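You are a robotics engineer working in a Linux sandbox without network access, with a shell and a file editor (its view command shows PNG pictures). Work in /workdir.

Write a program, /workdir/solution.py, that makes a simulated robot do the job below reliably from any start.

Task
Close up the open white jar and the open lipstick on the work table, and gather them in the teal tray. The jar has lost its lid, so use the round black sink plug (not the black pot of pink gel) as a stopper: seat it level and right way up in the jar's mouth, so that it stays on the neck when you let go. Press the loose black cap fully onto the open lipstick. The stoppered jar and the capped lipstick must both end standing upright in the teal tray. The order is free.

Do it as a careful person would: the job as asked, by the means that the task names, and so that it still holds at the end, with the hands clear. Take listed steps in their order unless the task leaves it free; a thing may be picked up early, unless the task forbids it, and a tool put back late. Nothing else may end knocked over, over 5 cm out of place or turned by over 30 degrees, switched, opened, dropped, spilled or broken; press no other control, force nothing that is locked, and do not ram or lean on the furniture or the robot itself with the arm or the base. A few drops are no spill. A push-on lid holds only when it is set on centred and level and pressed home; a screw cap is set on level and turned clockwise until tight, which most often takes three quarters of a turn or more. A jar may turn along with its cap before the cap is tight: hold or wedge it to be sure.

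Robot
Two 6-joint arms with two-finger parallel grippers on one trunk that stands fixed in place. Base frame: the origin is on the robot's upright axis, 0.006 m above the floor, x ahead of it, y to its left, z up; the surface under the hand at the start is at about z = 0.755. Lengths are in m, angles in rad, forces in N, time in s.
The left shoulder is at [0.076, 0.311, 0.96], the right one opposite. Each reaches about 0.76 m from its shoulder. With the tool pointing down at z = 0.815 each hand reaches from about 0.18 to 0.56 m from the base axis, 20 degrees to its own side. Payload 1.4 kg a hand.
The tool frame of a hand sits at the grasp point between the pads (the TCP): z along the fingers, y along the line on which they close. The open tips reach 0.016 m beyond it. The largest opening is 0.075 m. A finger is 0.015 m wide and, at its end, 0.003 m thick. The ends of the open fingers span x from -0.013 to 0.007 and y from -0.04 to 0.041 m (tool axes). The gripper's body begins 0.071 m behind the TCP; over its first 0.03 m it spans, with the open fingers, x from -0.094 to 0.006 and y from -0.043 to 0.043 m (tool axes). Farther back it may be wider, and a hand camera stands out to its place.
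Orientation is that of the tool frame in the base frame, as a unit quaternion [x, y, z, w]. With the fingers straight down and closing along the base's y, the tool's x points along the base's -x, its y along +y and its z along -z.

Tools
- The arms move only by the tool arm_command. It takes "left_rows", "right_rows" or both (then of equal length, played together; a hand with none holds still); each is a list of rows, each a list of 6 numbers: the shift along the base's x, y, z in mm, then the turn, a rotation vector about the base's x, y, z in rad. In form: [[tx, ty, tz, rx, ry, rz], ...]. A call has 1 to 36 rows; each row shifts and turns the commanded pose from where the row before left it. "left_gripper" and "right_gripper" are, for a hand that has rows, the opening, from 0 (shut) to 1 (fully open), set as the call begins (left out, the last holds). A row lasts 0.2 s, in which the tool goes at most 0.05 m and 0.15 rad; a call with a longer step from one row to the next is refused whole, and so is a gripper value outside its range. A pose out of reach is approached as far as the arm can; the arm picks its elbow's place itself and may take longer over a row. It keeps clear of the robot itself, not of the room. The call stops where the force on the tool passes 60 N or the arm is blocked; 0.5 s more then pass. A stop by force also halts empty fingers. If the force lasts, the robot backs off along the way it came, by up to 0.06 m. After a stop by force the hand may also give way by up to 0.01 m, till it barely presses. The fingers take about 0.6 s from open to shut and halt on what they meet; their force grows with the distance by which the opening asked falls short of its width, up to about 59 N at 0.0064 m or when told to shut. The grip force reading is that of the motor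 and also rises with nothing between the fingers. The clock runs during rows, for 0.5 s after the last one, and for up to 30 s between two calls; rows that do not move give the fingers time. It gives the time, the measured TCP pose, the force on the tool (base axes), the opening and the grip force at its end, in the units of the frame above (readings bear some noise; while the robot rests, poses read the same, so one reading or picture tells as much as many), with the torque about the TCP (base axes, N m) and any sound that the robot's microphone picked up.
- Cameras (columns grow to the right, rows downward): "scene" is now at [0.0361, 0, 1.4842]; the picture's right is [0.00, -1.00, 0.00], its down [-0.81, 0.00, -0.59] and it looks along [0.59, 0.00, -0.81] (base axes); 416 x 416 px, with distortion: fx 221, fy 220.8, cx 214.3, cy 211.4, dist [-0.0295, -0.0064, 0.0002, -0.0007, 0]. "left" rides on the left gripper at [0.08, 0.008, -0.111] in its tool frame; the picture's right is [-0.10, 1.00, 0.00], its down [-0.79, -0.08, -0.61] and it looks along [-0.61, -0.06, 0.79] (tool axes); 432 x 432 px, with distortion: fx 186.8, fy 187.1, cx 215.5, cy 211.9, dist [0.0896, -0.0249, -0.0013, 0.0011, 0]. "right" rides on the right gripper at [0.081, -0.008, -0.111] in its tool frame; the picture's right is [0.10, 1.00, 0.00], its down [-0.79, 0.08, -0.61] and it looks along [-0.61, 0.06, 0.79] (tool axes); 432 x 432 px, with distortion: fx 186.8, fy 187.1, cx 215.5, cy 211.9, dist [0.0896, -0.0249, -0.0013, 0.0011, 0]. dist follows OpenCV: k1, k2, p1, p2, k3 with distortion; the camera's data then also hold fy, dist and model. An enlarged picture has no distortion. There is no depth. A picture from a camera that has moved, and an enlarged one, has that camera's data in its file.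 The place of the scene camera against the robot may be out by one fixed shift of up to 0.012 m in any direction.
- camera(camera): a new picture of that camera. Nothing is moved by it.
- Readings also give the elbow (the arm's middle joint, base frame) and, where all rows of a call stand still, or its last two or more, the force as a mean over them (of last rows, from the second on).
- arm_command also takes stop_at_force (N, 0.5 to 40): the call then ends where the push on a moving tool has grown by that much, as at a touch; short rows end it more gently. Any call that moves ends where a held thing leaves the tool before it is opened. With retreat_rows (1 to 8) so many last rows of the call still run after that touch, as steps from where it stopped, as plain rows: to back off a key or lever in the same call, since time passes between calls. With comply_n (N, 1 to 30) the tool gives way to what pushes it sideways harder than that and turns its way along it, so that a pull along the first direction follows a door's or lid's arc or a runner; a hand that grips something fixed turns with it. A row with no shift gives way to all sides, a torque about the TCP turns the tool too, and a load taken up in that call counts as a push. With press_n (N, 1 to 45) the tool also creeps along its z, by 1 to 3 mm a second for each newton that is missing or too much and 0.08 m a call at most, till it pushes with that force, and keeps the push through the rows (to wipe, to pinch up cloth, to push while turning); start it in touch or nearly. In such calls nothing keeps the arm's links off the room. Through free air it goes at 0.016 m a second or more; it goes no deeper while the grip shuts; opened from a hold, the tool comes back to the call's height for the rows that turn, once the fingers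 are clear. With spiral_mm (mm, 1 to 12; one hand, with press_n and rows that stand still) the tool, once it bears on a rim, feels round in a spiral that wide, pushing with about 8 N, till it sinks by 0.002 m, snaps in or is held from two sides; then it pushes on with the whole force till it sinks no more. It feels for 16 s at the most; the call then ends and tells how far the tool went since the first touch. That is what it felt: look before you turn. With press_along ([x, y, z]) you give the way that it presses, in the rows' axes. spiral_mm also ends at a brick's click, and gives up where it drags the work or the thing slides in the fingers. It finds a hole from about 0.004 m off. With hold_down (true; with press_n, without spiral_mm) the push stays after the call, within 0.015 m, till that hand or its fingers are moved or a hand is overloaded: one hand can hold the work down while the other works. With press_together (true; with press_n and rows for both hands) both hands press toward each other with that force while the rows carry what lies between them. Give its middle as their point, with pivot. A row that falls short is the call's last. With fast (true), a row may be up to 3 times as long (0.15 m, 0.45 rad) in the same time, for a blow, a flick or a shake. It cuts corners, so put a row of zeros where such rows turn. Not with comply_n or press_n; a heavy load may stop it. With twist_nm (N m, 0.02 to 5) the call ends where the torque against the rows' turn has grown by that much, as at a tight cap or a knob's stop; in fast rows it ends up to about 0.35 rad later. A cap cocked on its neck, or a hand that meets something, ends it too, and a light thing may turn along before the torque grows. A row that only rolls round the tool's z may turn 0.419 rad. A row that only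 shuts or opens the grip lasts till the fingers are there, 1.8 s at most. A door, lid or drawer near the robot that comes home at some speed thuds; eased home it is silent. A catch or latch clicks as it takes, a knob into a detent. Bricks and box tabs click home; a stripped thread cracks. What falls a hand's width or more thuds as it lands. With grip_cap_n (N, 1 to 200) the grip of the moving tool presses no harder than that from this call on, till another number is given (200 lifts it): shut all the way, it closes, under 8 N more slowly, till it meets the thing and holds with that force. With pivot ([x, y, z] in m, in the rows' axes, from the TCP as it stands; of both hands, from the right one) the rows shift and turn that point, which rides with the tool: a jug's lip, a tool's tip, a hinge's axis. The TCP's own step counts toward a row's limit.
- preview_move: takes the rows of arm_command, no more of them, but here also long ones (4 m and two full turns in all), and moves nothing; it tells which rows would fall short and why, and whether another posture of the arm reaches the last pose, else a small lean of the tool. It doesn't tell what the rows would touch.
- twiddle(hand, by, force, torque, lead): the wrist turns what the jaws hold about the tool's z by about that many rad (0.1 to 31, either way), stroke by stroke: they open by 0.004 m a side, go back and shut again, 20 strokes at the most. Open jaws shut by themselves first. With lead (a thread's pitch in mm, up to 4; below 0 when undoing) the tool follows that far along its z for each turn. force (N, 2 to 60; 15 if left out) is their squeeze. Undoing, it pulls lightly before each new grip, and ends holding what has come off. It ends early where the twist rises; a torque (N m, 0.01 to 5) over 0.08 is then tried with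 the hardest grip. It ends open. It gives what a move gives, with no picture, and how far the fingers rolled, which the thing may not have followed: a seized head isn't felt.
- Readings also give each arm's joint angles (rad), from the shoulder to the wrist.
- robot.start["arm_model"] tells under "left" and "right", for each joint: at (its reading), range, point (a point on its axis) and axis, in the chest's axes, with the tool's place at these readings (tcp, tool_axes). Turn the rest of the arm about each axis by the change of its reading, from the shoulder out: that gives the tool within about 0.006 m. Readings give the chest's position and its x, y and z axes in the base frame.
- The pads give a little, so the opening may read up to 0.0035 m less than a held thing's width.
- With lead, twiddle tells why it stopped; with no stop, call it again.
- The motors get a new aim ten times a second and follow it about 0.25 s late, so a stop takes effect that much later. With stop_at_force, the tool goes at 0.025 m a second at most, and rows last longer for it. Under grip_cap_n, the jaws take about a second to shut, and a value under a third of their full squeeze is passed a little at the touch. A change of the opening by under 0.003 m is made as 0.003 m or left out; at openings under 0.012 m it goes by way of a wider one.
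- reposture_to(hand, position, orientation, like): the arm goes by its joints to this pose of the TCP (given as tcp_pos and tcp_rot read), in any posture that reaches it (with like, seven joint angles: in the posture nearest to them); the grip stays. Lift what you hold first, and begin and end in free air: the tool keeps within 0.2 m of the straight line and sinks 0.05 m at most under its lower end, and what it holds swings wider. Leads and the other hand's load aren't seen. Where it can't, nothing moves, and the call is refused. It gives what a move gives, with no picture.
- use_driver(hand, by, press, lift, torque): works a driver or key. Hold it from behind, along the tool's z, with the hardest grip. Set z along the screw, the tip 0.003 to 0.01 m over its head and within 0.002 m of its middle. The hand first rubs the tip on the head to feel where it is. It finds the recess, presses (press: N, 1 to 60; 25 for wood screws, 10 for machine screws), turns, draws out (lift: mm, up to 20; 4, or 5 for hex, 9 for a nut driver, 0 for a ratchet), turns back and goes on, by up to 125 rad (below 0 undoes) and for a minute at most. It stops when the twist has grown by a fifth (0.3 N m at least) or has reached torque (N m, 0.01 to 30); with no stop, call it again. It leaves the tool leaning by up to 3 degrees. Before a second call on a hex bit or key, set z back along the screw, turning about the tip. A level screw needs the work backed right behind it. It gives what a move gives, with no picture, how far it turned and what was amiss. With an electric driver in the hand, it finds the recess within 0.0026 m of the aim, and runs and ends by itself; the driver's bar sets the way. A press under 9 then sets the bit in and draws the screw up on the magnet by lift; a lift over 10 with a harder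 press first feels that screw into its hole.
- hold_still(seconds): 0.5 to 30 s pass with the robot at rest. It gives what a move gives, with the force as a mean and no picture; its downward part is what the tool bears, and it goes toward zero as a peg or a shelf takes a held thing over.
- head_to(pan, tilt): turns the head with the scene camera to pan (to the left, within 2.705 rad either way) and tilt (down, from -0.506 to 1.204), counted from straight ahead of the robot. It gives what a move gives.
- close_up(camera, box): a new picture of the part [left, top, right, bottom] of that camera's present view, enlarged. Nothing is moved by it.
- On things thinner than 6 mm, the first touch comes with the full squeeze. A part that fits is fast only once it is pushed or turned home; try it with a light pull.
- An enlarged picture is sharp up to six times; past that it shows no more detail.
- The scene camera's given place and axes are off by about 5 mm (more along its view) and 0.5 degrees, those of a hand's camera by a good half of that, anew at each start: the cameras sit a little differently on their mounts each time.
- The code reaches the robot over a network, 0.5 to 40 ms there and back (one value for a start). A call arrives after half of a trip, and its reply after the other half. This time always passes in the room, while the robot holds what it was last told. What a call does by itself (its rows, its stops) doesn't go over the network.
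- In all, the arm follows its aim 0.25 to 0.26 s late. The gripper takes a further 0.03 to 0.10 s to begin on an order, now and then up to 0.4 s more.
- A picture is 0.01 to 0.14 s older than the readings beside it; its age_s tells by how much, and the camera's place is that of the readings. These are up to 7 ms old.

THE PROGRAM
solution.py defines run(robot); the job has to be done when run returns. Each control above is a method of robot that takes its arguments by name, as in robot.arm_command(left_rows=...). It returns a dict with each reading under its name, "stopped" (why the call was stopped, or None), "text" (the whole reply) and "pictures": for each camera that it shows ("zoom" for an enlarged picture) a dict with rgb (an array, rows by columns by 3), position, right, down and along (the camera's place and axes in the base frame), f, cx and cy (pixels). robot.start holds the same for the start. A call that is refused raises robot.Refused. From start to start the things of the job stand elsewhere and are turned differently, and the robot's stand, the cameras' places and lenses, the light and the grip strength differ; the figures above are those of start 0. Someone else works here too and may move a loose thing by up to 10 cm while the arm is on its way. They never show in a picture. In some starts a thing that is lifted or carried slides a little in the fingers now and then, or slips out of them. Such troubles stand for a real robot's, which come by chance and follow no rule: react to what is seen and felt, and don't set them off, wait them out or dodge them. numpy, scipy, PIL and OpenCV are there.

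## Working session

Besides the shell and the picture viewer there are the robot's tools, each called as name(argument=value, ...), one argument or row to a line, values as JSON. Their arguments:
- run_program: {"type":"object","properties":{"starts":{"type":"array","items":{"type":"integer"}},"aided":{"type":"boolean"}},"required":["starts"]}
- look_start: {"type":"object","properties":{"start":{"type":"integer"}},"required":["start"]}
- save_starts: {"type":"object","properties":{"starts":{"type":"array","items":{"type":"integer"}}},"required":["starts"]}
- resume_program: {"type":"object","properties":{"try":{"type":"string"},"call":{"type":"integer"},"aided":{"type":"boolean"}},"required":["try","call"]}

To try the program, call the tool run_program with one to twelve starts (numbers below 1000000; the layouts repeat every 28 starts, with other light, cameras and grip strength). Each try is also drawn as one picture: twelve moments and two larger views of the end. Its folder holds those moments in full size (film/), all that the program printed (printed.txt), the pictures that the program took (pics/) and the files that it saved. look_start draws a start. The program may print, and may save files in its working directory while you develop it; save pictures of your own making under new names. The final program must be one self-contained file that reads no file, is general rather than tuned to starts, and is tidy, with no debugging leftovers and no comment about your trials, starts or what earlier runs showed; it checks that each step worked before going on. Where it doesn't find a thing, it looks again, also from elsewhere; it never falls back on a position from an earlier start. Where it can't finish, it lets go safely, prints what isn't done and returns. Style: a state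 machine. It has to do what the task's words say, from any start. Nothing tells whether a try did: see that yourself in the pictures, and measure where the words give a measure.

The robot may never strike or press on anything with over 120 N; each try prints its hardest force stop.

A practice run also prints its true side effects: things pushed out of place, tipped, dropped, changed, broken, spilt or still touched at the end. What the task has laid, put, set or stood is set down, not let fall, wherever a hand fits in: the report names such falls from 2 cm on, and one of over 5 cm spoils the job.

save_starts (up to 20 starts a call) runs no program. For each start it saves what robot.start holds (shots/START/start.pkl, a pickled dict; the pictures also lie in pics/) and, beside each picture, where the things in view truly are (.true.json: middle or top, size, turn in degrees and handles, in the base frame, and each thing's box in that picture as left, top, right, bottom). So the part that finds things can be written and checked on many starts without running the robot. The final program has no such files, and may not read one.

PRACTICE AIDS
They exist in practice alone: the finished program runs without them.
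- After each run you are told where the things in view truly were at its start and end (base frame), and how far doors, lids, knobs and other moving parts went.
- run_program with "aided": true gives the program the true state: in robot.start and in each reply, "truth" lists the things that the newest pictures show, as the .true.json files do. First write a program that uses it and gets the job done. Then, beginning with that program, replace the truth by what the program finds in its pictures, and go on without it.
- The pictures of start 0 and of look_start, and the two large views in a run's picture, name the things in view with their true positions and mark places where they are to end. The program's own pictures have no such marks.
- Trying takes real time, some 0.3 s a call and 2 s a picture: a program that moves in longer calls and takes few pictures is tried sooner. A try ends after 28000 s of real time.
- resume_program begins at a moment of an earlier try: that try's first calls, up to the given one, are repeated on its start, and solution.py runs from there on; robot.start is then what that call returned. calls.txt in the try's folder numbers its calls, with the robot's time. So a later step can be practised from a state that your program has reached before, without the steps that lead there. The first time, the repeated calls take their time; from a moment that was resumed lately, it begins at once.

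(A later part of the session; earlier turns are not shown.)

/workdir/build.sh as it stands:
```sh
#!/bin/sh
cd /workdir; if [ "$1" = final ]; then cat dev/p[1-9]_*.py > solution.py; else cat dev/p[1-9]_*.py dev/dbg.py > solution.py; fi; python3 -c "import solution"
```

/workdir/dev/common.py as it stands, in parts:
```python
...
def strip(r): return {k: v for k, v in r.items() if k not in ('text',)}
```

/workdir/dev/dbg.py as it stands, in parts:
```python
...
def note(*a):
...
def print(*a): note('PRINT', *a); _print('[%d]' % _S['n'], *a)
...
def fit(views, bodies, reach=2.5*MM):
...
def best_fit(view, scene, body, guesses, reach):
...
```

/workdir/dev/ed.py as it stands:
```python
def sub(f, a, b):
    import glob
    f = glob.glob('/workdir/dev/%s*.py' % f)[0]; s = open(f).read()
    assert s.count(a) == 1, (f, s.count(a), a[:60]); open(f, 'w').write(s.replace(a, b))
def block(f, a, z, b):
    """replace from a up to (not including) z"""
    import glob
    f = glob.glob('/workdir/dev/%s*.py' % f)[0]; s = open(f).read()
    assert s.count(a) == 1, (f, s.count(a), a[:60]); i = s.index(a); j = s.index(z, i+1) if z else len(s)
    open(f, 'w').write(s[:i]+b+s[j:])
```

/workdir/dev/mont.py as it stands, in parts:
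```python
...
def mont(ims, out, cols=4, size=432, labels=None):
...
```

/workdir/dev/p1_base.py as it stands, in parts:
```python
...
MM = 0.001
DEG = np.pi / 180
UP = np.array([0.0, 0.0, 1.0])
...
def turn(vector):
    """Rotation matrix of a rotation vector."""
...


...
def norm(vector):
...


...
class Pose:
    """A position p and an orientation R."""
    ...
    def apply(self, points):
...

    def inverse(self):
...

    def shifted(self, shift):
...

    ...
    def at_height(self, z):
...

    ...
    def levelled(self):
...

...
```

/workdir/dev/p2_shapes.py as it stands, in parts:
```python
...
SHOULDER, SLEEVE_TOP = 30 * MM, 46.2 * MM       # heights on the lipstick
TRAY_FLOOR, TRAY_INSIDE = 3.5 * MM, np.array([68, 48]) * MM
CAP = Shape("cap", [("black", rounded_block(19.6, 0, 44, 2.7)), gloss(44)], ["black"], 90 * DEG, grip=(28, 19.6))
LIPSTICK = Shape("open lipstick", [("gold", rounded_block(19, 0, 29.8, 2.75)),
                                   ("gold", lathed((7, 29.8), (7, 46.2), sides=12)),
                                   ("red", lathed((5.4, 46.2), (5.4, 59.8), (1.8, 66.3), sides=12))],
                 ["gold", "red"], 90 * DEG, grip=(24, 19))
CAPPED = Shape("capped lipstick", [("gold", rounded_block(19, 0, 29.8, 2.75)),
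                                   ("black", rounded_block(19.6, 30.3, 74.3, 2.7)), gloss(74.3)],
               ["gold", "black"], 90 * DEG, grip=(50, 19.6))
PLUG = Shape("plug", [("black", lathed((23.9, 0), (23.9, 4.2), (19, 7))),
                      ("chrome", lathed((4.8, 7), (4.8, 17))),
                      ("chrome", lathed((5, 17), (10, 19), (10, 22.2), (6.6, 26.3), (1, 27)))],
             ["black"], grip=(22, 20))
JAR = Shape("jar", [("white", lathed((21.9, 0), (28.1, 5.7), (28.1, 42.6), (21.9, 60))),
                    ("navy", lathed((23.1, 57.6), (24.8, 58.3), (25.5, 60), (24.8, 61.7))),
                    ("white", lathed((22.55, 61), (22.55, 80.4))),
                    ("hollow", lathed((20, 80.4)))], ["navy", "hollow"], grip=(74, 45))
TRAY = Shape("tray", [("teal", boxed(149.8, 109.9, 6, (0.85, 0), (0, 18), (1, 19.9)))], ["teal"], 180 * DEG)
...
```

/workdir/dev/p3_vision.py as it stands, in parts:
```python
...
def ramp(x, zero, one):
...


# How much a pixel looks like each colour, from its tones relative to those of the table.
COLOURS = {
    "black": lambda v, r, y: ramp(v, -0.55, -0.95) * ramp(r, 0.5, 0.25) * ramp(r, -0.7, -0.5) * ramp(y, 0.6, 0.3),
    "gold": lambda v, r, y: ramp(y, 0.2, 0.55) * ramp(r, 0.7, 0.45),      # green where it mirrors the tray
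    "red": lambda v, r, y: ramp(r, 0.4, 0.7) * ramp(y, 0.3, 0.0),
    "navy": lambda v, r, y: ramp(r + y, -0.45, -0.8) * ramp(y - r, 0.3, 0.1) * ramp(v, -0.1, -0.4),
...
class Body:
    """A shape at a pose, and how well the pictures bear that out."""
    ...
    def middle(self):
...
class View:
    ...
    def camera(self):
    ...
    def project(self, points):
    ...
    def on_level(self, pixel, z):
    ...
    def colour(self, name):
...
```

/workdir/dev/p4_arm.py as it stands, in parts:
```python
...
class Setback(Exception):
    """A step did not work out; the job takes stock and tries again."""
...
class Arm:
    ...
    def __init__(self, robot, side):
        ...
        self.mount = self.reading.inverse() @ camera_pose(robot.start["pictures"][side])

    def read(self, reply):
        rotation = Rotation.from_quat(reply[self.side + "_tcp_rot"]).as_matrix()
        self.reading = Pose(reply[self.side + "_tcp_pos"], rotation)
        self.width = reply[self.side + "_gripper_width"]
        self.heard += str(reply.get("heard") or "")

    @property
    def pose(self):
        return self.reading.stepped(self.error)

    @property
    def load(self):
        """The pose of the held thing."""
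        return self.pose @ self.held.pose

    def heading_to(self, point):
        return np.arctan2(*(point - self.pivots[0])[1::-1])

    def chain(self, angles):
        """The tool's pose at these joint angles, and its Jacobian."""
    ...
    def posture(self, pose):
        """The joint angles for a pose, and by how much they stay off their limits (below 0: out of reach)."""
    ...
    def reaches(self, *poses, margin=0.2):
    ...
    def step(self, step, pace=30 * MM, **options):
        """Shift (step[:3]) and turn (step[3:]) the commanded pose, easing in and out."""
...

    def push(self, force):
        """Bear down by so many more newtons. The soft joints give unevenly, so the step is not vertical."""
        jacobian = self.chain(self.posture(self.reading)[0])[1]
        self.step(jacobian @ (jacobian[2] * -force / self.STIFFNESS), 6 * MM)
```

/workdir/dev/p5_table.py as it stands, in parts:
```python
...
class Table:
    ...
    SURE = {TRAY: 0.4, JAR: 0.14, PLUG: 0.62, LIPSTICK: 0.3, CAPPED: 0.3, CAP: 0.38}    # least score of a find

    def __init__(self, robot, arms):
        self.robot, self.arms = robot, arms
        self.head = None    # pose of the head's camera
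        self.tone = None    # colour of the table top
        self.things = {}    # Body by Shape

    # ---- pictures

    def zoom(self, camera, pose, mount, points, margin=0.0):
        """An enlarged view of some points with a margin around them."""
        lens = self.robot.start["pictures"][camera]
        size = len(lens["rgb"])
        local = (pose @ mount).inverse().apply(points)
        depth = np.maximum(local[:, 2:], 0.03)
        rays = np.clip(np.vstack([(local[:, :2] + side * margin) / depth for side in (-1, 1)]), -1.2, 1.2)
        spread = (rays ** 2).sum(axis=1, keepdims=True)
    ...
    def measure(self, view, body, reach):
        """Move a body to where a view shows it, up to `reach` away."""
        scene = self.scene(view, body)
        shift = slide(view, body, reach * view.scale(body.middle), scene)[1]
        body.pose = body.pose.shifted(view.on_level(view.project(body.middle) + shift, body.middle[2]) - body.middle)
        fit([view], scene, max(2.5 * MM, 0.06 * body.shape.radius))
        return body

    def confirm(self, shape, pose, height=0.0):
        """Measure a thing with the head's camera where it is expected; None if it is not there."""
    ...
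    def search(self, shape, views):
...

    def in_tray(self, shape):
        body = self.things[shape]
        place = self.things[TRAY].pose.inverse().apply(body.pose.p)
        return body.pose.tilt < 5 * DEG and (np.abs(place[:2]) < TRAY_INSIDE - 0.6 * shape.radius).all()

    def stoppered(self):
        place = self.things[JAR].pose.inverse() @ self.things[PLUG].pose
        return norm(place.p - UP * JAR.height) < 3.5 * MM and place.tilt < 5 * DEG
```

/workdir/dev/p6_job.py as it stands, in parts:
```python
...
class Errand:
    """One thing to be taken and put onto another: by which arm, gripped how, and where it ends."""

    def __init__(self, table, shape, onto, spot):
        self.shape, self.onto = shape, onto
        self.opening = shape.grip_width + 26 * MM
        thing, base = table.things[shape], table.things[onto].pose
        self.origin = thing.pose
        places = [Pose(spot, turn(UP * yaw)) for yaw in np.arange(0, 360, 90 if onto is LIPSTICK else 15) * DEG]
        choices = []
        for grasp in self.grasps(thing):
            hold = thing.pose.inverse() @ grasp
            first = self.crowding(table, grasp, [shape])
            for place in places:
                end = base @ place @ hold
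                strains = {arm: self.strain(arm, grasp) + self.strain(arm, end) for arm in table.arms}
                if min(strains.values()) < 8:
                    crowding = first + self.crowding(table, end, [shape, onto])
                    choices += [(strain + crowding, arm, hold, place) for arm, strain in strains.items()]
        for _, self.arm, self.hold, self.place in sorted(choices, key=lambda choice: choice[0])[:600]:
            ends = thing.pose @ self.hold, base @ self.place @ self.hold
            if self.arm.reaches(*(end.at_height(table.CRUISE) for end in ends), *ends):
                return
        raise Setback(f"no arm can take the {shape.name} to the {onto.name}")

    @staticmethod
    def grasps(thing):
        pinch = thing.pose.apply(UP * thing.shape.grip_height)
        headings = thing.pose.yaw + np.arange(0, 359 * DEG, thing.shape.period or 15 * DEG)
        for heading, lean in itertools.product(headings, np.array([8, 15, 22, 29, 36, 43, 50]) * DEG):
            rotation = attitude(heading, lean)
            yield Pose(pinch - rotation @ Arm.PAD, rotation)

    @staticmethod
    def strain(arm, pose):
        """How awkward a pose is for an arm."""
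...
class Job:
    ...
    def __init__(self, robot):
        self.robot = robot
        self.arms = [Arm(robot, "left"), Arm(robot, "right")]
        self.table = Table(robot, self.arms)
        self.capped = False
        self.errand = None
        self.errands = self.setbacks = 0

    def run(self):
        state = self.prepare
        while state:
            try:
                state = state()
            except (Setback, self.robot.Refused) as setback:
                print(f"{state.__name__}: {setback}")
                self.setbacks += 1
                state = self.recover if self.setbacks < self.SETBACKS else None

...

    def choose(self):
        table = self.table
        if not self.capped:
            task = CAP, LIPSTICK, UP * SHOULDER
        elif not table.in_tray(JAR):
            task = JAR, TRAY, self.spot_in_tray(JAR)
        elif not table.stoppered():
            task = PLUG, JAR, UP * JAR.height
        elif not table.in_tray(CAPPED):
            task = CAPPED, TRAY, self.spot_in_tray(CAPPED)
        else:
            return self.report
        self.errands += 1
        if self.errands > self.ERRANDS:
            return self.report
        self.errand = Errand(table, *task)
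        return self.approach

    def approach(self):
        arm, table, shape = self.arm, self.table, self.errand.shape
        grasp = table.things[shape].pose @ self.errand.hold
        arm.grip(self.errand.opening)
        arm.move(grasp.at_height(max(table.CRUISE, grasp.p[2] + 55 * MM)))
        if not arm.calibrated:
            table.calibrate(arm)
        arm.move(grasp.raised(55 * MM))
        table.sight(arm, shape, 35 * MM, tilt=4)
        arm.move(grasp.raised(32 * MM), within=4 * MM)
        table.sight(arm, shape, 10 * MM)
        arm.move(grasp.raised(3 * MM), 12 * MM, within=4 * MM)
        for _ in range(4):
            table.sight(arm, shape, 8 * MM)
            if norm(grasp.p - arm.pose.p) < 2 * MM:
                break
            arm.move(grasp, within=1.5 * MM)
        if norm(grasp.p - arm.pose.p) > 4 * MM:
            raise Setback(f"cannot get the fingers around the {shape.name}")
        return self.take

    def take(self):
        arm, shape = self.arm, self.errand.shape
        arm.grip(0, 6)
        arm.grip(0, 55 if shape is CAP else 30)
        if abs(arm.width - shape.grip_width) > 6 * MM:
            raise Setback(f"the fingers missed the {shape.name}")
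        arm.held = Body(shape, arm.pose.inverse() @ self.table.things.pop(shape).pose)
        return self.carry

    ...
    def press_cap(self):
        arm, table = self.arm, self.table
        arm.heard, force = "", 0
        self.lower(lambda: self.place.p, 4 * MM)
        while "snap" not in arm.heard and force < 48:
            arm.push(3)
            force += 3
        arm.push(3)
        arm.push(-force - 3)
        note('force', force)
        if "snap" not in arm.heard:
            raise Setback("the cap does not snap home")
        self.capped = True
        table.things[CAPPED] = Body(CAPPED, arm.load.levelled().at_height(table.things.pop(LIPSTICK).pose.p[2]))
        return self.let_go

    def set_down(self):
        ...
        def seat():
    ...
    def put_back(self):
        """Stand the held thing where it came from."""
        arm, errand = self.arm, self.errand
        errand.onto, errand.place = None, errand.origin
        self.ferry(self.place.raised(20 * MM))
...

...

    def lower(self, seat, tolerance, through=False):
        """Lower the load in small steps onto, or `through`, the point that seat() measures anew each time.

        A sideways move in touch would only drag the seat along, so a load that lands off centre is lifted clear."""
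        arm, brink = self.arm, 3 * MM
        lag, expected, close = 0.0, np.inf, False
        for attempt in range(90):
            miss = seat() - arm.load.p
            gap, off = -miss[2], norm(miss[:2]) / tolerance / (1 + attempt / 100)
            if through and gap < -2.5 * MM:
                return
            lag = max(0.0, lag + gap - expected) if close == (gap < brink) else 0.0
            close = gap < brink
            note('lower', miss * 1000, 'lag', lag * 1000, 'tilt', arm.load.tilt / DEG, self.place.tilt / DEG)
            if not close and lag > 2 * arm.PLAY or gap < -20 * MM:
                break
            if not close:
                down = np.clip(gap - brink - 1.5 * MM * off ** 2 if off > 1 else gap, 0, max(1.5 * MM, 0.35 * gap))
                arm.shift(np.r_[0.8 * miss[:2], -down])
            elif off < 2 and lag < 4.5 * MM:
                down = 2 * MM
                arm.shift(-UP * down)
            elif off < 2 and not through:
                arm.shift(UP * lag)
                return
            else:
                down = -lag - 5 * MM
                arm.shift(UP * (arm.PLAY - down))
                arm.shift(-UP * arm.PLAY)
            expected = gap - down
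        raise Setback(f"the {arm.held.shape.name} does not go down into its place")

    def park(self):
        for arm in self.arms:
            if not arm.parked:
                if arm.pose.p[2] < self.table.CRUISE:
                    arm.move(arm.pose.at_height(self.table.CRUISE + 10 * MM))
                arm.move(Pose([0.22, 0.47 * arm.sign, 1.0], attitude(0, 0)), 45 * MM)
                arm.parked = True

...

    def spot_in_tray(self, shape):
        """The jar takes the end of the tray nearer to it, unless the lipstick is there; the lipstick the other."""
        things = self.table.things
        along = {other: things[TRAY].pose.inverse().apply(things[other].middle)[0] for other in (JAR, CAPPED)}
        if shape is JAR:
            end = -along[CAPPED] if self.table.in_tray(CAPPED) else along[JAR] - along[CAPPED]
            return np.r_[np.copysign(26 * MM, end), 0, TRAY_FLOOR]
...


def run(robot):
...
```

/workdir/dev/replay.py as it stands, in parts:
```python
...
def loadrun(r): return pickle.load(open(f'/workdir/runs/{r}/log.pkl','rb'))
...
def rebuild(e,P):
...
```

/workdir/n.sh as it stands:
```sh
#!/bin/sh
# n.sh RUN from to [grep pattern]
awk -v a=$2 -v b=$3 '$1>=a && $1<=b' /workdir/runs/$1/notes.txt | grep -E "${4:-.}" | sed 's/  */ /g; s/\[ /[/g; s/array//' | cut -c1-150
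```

View /tmp/m.png

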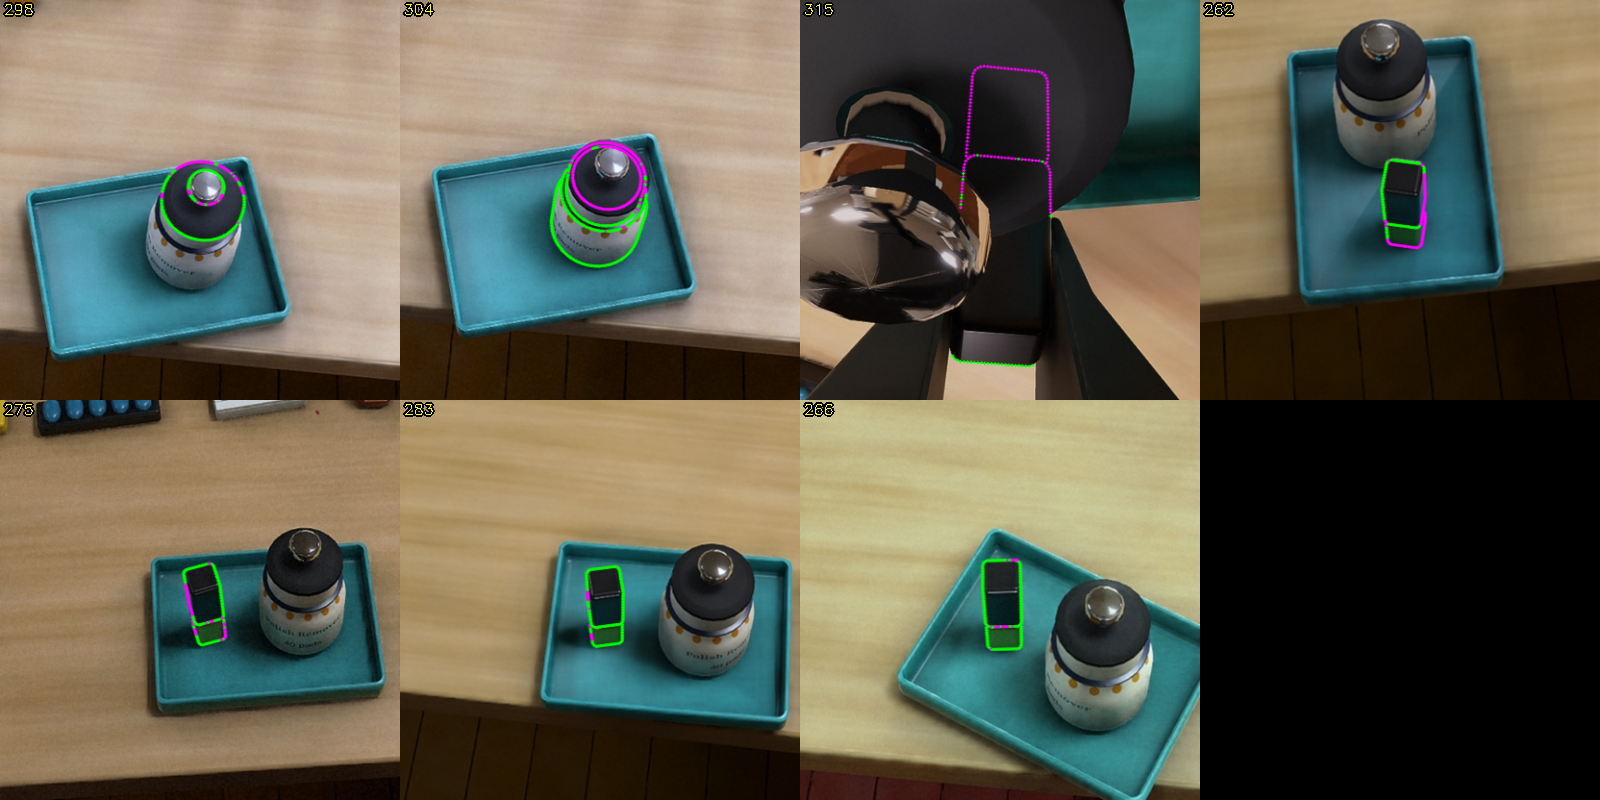

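```bash
cd /workdir && export OMP_NUM_THREADS=1; grep ERRAND runs/018_start1/notes.txt; cat > /tmp/c.py <<'E'
import sys; sys.path.insert(0,'/workdir/dev')
from replay import *
ims=[]
for r,n in (('018_start2',262),('018_start7',275),('018_start6',283),('018_start5',266),('015_start8',315)):
    L,P=loadrun(r); e=[e for e in L if e['n']==n][-1]; V,B=rebuild(e,P); fit(V,B); v=V[0]; b=[b for b in B if b.doubt is not None][0]
    d=v.camera.p-b.pose.p; d[2]=0; d=d/norm(d)*0.0098
    def at(p): x,y=v.project(p).round().astype(int); return v._tones[y-2:y+3,x-2:x+3].mean((0,1))
    print(r,'table',v.table,'base',at(b.pose.p+d+UP*.014),'side',at(b.pose.p+d+UP*.05),'top',at(b.pose.p+UP*.074),'shade',at(b.pose.p+[0,.015,0]),'teal',at(b.pose.p+[-.025,0,0]))
    c=v.project(b.middle)
    for im in (v.rgb[...,::-1].astype(np.uint8), (np.dstack([v.colour('teal'),v.colour('gold'),v.colour('black')])*255).astype(np.uint8)): ims.append(cv2.getRectSubPix(im,(150,150),tuple(c)))
mont(ims[::2]+ims[1::2],'/tmp/m.png',5,260)
E
python3 /tmp/c.py
```

```text
 13 ERRAND cap left [(-7, 22, 67), (-52, 22, 50)]
151 ERRAND jar right [(15, 22, 99), (47, 22, 94)]
208 ERRAND plug right [(30, 22, 43), (48, 22, 79)]
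261 ERRAND capped lipstick right [(39, 22, 15), (32, 22, 16)]
349 ERRAND capped lipstick right [(39, 22, 13), (32, 22, 16)]
421 ERRAND capped lipstick right [(39, 22, 11), (32, 22, 16)]
018_start2 table [5.15 0.14 0.29] base [-0.98 -0.93  0.26] side [-1.44 -0.96 -0.39] top [-1.47 -0.1  -0.35] shade [-1.19 -0.87 -0.36] teal [-0.4  -0.95 -0.42]
018_start7 table [5.1  0.18 0.28] base [-0.71 -0.89  0.43] side [-1.48 -0.94 -0.31] top [-1.48 -0.18 -0.36] shade [-1.39 -0.94 -0.35] teal [-0.26 -1.06 -0.35]
018_start6 table [5.24 0.15 0.32] base [-0.74 -0.97  0.32] side [-1.35 -1.04 -0.41] top [-1.52 -0.14 -0.37] shade [-1.25 -1.01 -0.37] teal [-0.15 -0.87 -0.39]
018_start5 table [5.31 0.04 0.29] base [-0.74 -0.9   0.44] side [-1.64 -0.87 -0.28] top [-1.44 -0.11 -0.32] shade [-1.   -0.81 -0.29] teal [-0.52 -0.84 -0.29]
015_start8 table [5.55 0.17 0.17] base [-0.78 -0.81  0.32] side [-1.26 -0.92 -0.3 ] top [-1.43 -0.11 -0.32] shade [-0.96 -0.9  -0.29] teal [-0.17 -0.81 -0.3 ]
```

View /tmp/m.png

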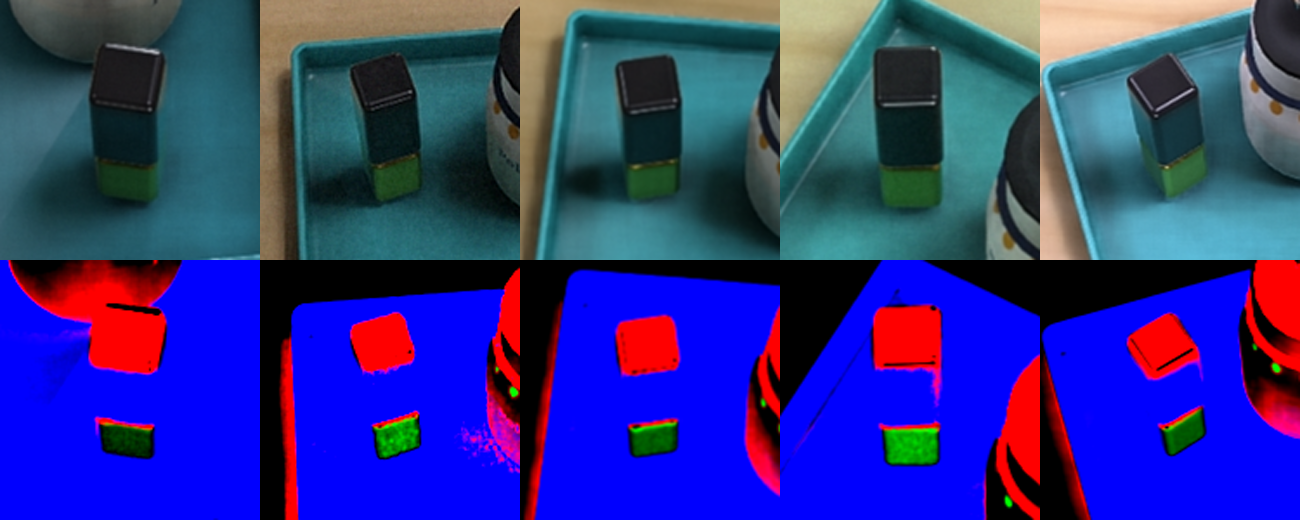

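```bash
cd /workdir && cat > dev/sum.py <<'E'
"""sum.py PREFIX: one line per run: slides, hops, calls for threading, snap force, weakest sights"""
import sys,glob,re,numpy as np
for d in sorted(glob.glob('/workdir/runs/%s_start*'%sys.argv[1]),key=lambda d:int(d.split('start')[-1])):
    T=open(d+'/notes.txt').read().split('\n'); o=[]; hop=0; prev=None; lo=[]; tl=0
    for l in T:
        w=l.split()
        if len(w)<2: continue
        if w[1]=='load':
            v=np.array(re.search(r' d \[(.*?)\]',l).group(1).split(),float)
            if np.linalg.norm(v[:3])>3 or np.linalg.norm(v[3:])>5: o.append('%s:%s d%.0f/%.0f°'%(w[0],w[2],np.linalg.norm(v[:3]),np.linalg.norm(v[3:])))
        if w[1] in('load','sight','pair','confirm'):
            for m in re.finditer(r'(\w+) m([\d.]+) s([\d.]+)',l): lo.append((float(m[2])*float(m[3]),'%s:%s %s %s/%s'%(w[0],w[1][:4],m[1],m[2],m[3])))
        if w[1]=='hop': hop+=1
        if w[1]=='force': o.append('hops%d F%s'%(hop,w[2])); hop=0
        if 'thread_cap over' in l: o.append('thr@'+w[0])
        if w[1]=='ERRAND': o.append(w[-7][0].upper()+'(%s,%s)'%(w[-4].strip('),'),w[-1].strip(')]')))
        if w[1]=='true': tl=max([tl]+[int(x) for x in re.findall(r' t(\d+)',l)])
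    print(d.split('start')[-1],' '.join(o),'hops%d tilt%d |'%(hop,tl),'; '.join(x[1] for x in sorted(lo)[:2]))
E
python3 dev/sum.py 018; ./n.sh 018_start4 40 167 lower | cut -d' ' -f3-12 | awk '{printf "%s | ", $0}' | sed 's/lower//g; s/tilt/t/g; s/lag/l/g'
```

```text
1 L(67,50) thr@129 hops0 F3 R(99,94) R(43,79) R(15,16) R(13,16) R(11,16) hops0 tilt5 | 451:sigh tray 0.33/0.81; 378:sigh tray 0.34/0.81
2 L(26,56) 40:cap d3/2° thr@80 hops0 F6 R(55,85) R(61,79) L(48,18) hops0 tilt3 | 262:conf capped 0.17/0.52; 189:sigh jar 0.25/0.97
4 L(67,50) thr@167 hops0 F18 R(64,95) R(59,79) hops0 tilt4 | 304:conf jar 0.10/0.60; 277:sigh jar 0.44/0.95
5 L(29,97) thr@89 hops0 F9 R(72,116) R(61,79) L(68,16) hops0 tilt3 | 266:conf capped 0.47/0.90; 164:conf jar 0.58/0.94
6 L(36,50) thr@85 hops0 F9 R(79,105) 152:jar d4/3° R(61,81) L(46,19) hops0 tilt4 | 279:conf capped 0.34/0.85; 283:conf capped 0.34/0.91
7 L(19,70) 34:cap d8/1° thr@90 hops0 F24 R(69,115) R(61,79) L(65,22) hops0 tilt5 | 275:conf capped 0.39/0.68; 295:conf capped 0.39/0.72
 [-2. 2.1 -25.4] l 0.00 t 1.27 0.00 |  [-0.6 1.3 -25.8] l 0.41 t 1.31 0.00 |  [0.7 0.4 -16.8] l 0.47 t 1.31 0.18 |  [-0.6 0.4 -14.7] l 4.19 t 1.55 0.21 |  [-0.8 0.6 -10.7] l 5.38 t 1.90 0.39 |  [0.3 0. -6.5] l 3.87 t 1.65 0.41 |  [-0.3 -0.2 -6.1] l 5.73 t 1.73 0.39 |  [-1.9 0.5 -6.2] l 7.97 t 2.05 0.33 |  [0.9 -0.9 -1.9] l 0.00 t 1.63 0.41 |  [0.8 -1. -7.2] l 0.00 t 1.72 0.36 |  [0.8 -1. -7.3] l 0.03 t 1.72 0.34 |  [0.3 -0.6 -7.9] l 0.65 t 1.81 0.31 |  [-0.4 -0.3 -8.6] l 4.17 t 1.86 0.39 |  [-2.1 0.7 -9. ] l 7.57 t 2.39 0.99 |  [-1.3 0.2 -6.6] l 5.15 t 2.21 0.34 |  [1. -1.1 -3.7] l 2.23 t 1.85 0.39 |  [1.3 -1.1 -2.4] l 0.00 t 1.83 0.43 | [1.1 -1.1 -6.3] l 0.00 t 1.74 0.35 | [1.2 -1.1 -6.4] l 0.10 t 1.58 0.32 | [-1.6 0.4 -9.4] l 3.09 t 2.21 0.23 | [-1.6 0.4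 -9.4] l 3.09 t 2.26 0.19 | [-0.2 -0.3 -9.5] l 3.22 t 1.98 0.54 | [0.5 -0.6 -5.7] l 2.70 t 1.84 0.30 | [0.5 -0.6 -5.6] l 3.22 t 1.89 0.36 | [0.5 -0.6 -5.7] l 3.86 t 1.84 0.21 | [0.5 -0.6 -5.7] l 4.63 t 1.84 0.19 | [0.5 -0.1 -5.8] l 5.61 t 1.83 0.26 | [0.1 0.1 -5.9] l 7.72 t 1.99 0.23 | [-1.8 1.2 -6.2] l 10.14 t 2.51 0.83 | [-1.8 1.2 -5.4] l 9.34 t 2.50 0.69 | [0.2 0. -1.4] l 0.00 t 2.08 0.20 | [-0.8 0.6 -1.6] l 2.20 t 2.41 0.20 | [-0.6 0.5 -0.3] l 2.86 t 2.41 0.26 | [-0.7 0.6 -0.3] l 4.88 t 2.40 0.30 | [-0.2 0.5 -4.6] l 0.00 t 2.18 0.30 | [1. -0.2 -2.5] l 0.00 t 1.97 0.15 | [1.4 -0.4 -0.3] l 0.00 t 1.97 0.34 | [0.4 0.1 0.3] l 1.37 t 2.24 0.17 | [0.9 -0.2 2.3] l 1.36 t 2.06 0.40 | [0.8 -0.2 -12.4] l 0.00 t 2.24 0.00 | 
```

```bash
cd /workdir && python3 - <<'E'
import sys; sys.path.insert(0,'dev')
from ed import *
sub('p3','''    "black": lambda v, r, y: ramp(v, -0.55, -0.95) * ramp(r, 0.5, 0.25) * ramp(r, -0.7, -0.5) * ramp(y, 0.6, 0.3),
    "gold": lambda v, r, y: ramp(y, 0.2, 0.55) * ramp(r, 0.7, 0.45),      # green where it mirrors the tray
''','''    "black": lambda v, r, y: (ramp(v, -0.55, -0.95) * ramp(r, 0.5, 0.25) * ramp(y, 0.6, 0.3)
                              * np.maximum(ramp(r, -0.7, -0.5), ramp(v, -1.15, -1.5))),
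    "gold": lambda v, r, y: ramp(y - 0.45 * np.minimum(r, 0), 0.2, 0.55) * ramp(r, 0.7, 0.45),
''')
sub('p3','''# How much a pixel looks like each colour, from its tones relative to those of the table.
''','''# How much a pixel looks like each colour, from its tones relative to those of the table.
# The lipstick's black and gold mirror the tray, so both may have a teal tint.
''')
block('p4','    def push(',None,'''    def levers(self):
        """How the tool, and how the foot of its load, move with each joint."""
        jacobian = self.chain(self.posture(self.reading)[0])[1]
        return jacobian, jacobian[:3] + np.cross(jacobian[3:].T, self.load.p - self.pose.p).T

    def nudge(self, shift):
        """Shift the load a little with as few joints as possible, since each of them sticks and slips."""
        jacobian, foot = self.levers()
        self.step(jacobian[:, self.FINE] @ np.linalg.solve(foot[:, self.FINE], shift), 15 * MM)

    def push(self, force):
        """Bear down by so many more newtons. The soft joints give unevenly, so the step is not vertical."""
        jacobian, foot = self.levers()
        self.step(jacobian @ (foot[2] * -force / self.STIFFNESS), 6 * MM)
''')
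sub('p4','''    EASY = ''','''    FINE = [0, 1, 3]                                        # among these: shoulder yaw, shoulder pitch, wrist pitch
    EASY = ''')
block('p6','    def lower(','    def park(','''    def lower(self, seat, tolerance, through=False):
        """Lower the load in small steps onto, or `through`, the point that seat() measures anew each time.

        The shoulder sinks in jerks, so the last millimetres are aimed along its arc. A sideways move in
        touch would only drag the seat along, so a load that lands off centre is lifted clear again."""
        arm, brink = self.arm, 2 * MM
        arc = arm.levers()[1][:, 1]
        slant = np.r_[arc[:2] / arc[2], 0]
        lag, expected, close = 0.0, np.inf, False
        for attempt in range(90):
            miss = seat() - arm.load.p
            gap = -miss[2]
            off = norm((miss + slant * np.clip(gap, 0, 4 * MM))[:2]) / tolerance / (1 + attempt / 100)
            if through and gap < -2.5 * MM:
                return
            lag = max(0.0, lag + gap - expected) if close == (gap < brink) else 0.0
            close = gap < brink
            note('lower', miss * 1000, 'off', off, 'lag', lag * 1000, 'tilt', arm.load.tilt / DEG, self.place.tilt / DEG)
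            if lag > 2 * arm.PLAY or gap < -20 * MM:
                break
            if not close:
                down = np.clip(gap - brink - MM * off ** 2 if off > 1 else gap, 0, max(2 * MM, 0.35 * gap))
                shift = miss + UP * (gap - down) + slant * min(gap - down, 4 * MM)
                (arm.shift if gap > 10 * MM else arm.nudge)(shift)
            elif off < 2 and lag < 5 * MM:
                down = 2 * MM
                arm.nudge(-(UP + slant) * down)
            elif off < 2 and not through:
                arm.nudge((UP + slant) * lag)
                return
            else:
                note('hop')
                down = -lag - 4 * MM
                arm.shift(UP * (arm.PLAY - down))
                arm.shift(-UP * arm.PLAY)
            expected = gap - down
        raise Setback(f"the {arm.held.shape.name} does not go down into its place")

''')
block('p6','''    def __init__(self, table, shape, onto, spot):''','''    @staticmethod
    def grasps''','''    def __init__(self, table, shape, onto, spot):
        self.shape, self.onto = shape, onto
        self.opening = shape.grip_width + 26 * MM
        if table.carrier:
            arms, start, grasps = [table.carrier], table.carrier.load, [table.carrier.pose]
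        else:
            arms, start, grasps = table.arms, table.things[shape].pose, self.grasps(table.things[shape])
        base = table.things[onto].pose
        places = [Pose(spot, turn(UP * yaw)) for yaw in np.arange(0, 360, 90 if onto is LIPSTICK else 15) * DEG]
        choices = []
        for grasp in grasps:
            hold = start.inverse() @ grasp
            first = self.crowding(table, grasp, [shape])
            for place in places:
                end = base @ place @ hold
                strains = {arm: self.strain(arm, grasp) + self.strain(arm, end) for arm in arms}
                if min(strains.values()) < 8:
                    crowding = first + self.crowding(table, end, [shape, onto])
                    choices += [(strain + crowding, arm, hold, place) for arm, strain in strains.items()]
        for _, self.arm, self.hold, self.place in sorted(choices, key=lambda choice: choice[0])[:600]:
            ends = [base @ self.place @ self.hold] + ([] if table.carrier else [start @ self.hold])
            if self.arm.reaches(*(end.at_height(table.CRUISE) for end in ends), *ends):
                return
        raise Setback(f"no arm can take the {shape.name} to the {onto.name}")

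''')
block('p6','    def choose(self):','    def approach(','''    def choose(self):
        table = self.table
        if not self.capped:
            task = CAP, LIPSTICK, UP * SHOULDER
        elif not table.in_tray(CAPPED):
            task = CAPPED, TRAY, self.spot_in_tray(CAPPED)
        elif not table.in_tray(JAR):
            task = JAR, TRAY, self.spot_in_tray(JAR)
        elif not table.stoppered():
            task = PLUG, JAR, UP * JAR.height
        else:
            return self.report
        self.errands += 1
        if self.errands > self.ERRANDS:
            return self.report
        self.errand = Errand(table, *task)
        return self.carry if table.carrier else self.approach

''')
sub('p6','''        arm.held = Body(shape, arm.pose.inverse() @ self.table.things.pop(shape).pose)
''','''        self.origin = self.table.things.pop(shape).pose
        arm.held = Body(shape, arm.pose.inverse() @ self.origin)
''')
sub('p6','''        table.things[CAPPED] = Body(CAPPED, arm.load.levelled().at_height(table.things.pop(LIPSTICK).pose.p[2]))
        return self.let_go
''','''        del table.things[LIPSTICK]
        arm.held = Body(CAPPED, arm.held.pose @ Pose(-UP * SHOULDER))
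        self.origin = arm.load.levelled()
        self.park()
        return self.choose
''')
sub('p6','errand.onto, errand.place = None, errand.origin','errand.onto, errand.place = None, self.origin')
sub('p6','''        self.errand = None
        self.errands = ''','''        self.errand = None
        self.origin = None      # where the held thing was picked up
        self.errands = ''')
sub('p6','if not arm.parked:','if not (arm.parked or arm.held):')
block('p6','    def spot_in_tray','\n\ndef run(','''    def spot_in_tray(self, shape):
        """The two things go to opposite ends of the tray, the jar to the end nearer to it."""
        other = self.table.things[CAPPED if shape is JAR else JAR]
        along = self.table.things[TRAY].pose.inverse().apply(other.middle)[0]
        return np.r_[np.copysign(26 * MM if shape is JAR else 42 * MM, -along), 0, TRAY_FLOOR]
''')
sub('p5','''    # ---- pictures
''','''    @property
    def carrier(self):
        return next((arm for arm in self.arms if arm.held), None)

    # ---- pictures
''')
block('p5','    def in_tray',None,'''    def in_tray(self, shape):
        if shape not in self.things:
            return False
        place = self.things[TRAY].pose.inverse() @ self.things[shape].pose
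        return place.tilt < 5 * DEG and (np.abs(place.p[:2]) < TRAY_INSIDE - 0.6 * shape.radius).all()

    def stoppered(self):
        if JAR not in self.things or PLUG not in self.things:
            return False
        place = self.things[JAR].pose.inverse() @ self.things[PLUG].pose
        return norm(place.p - UP * JAR.height) < 3.5 * MM and place.tilt < 5 * DEG
''')
block('p5','''        body.pose = body.pose.shifted(view.on_level(view.project(body.middle) + shift''','''        return body

    def confirm''','''        slid = body.pose.shifted(view.on_level(view.project(body.middle) + shift, body.middle[2]) - body.middle)
        best_fit(view, scene, body, [slid, body.pose], 5 * MM if body.shape is TRAY else 0)
''')
E
./build.sh
```

```text
(no output)
```

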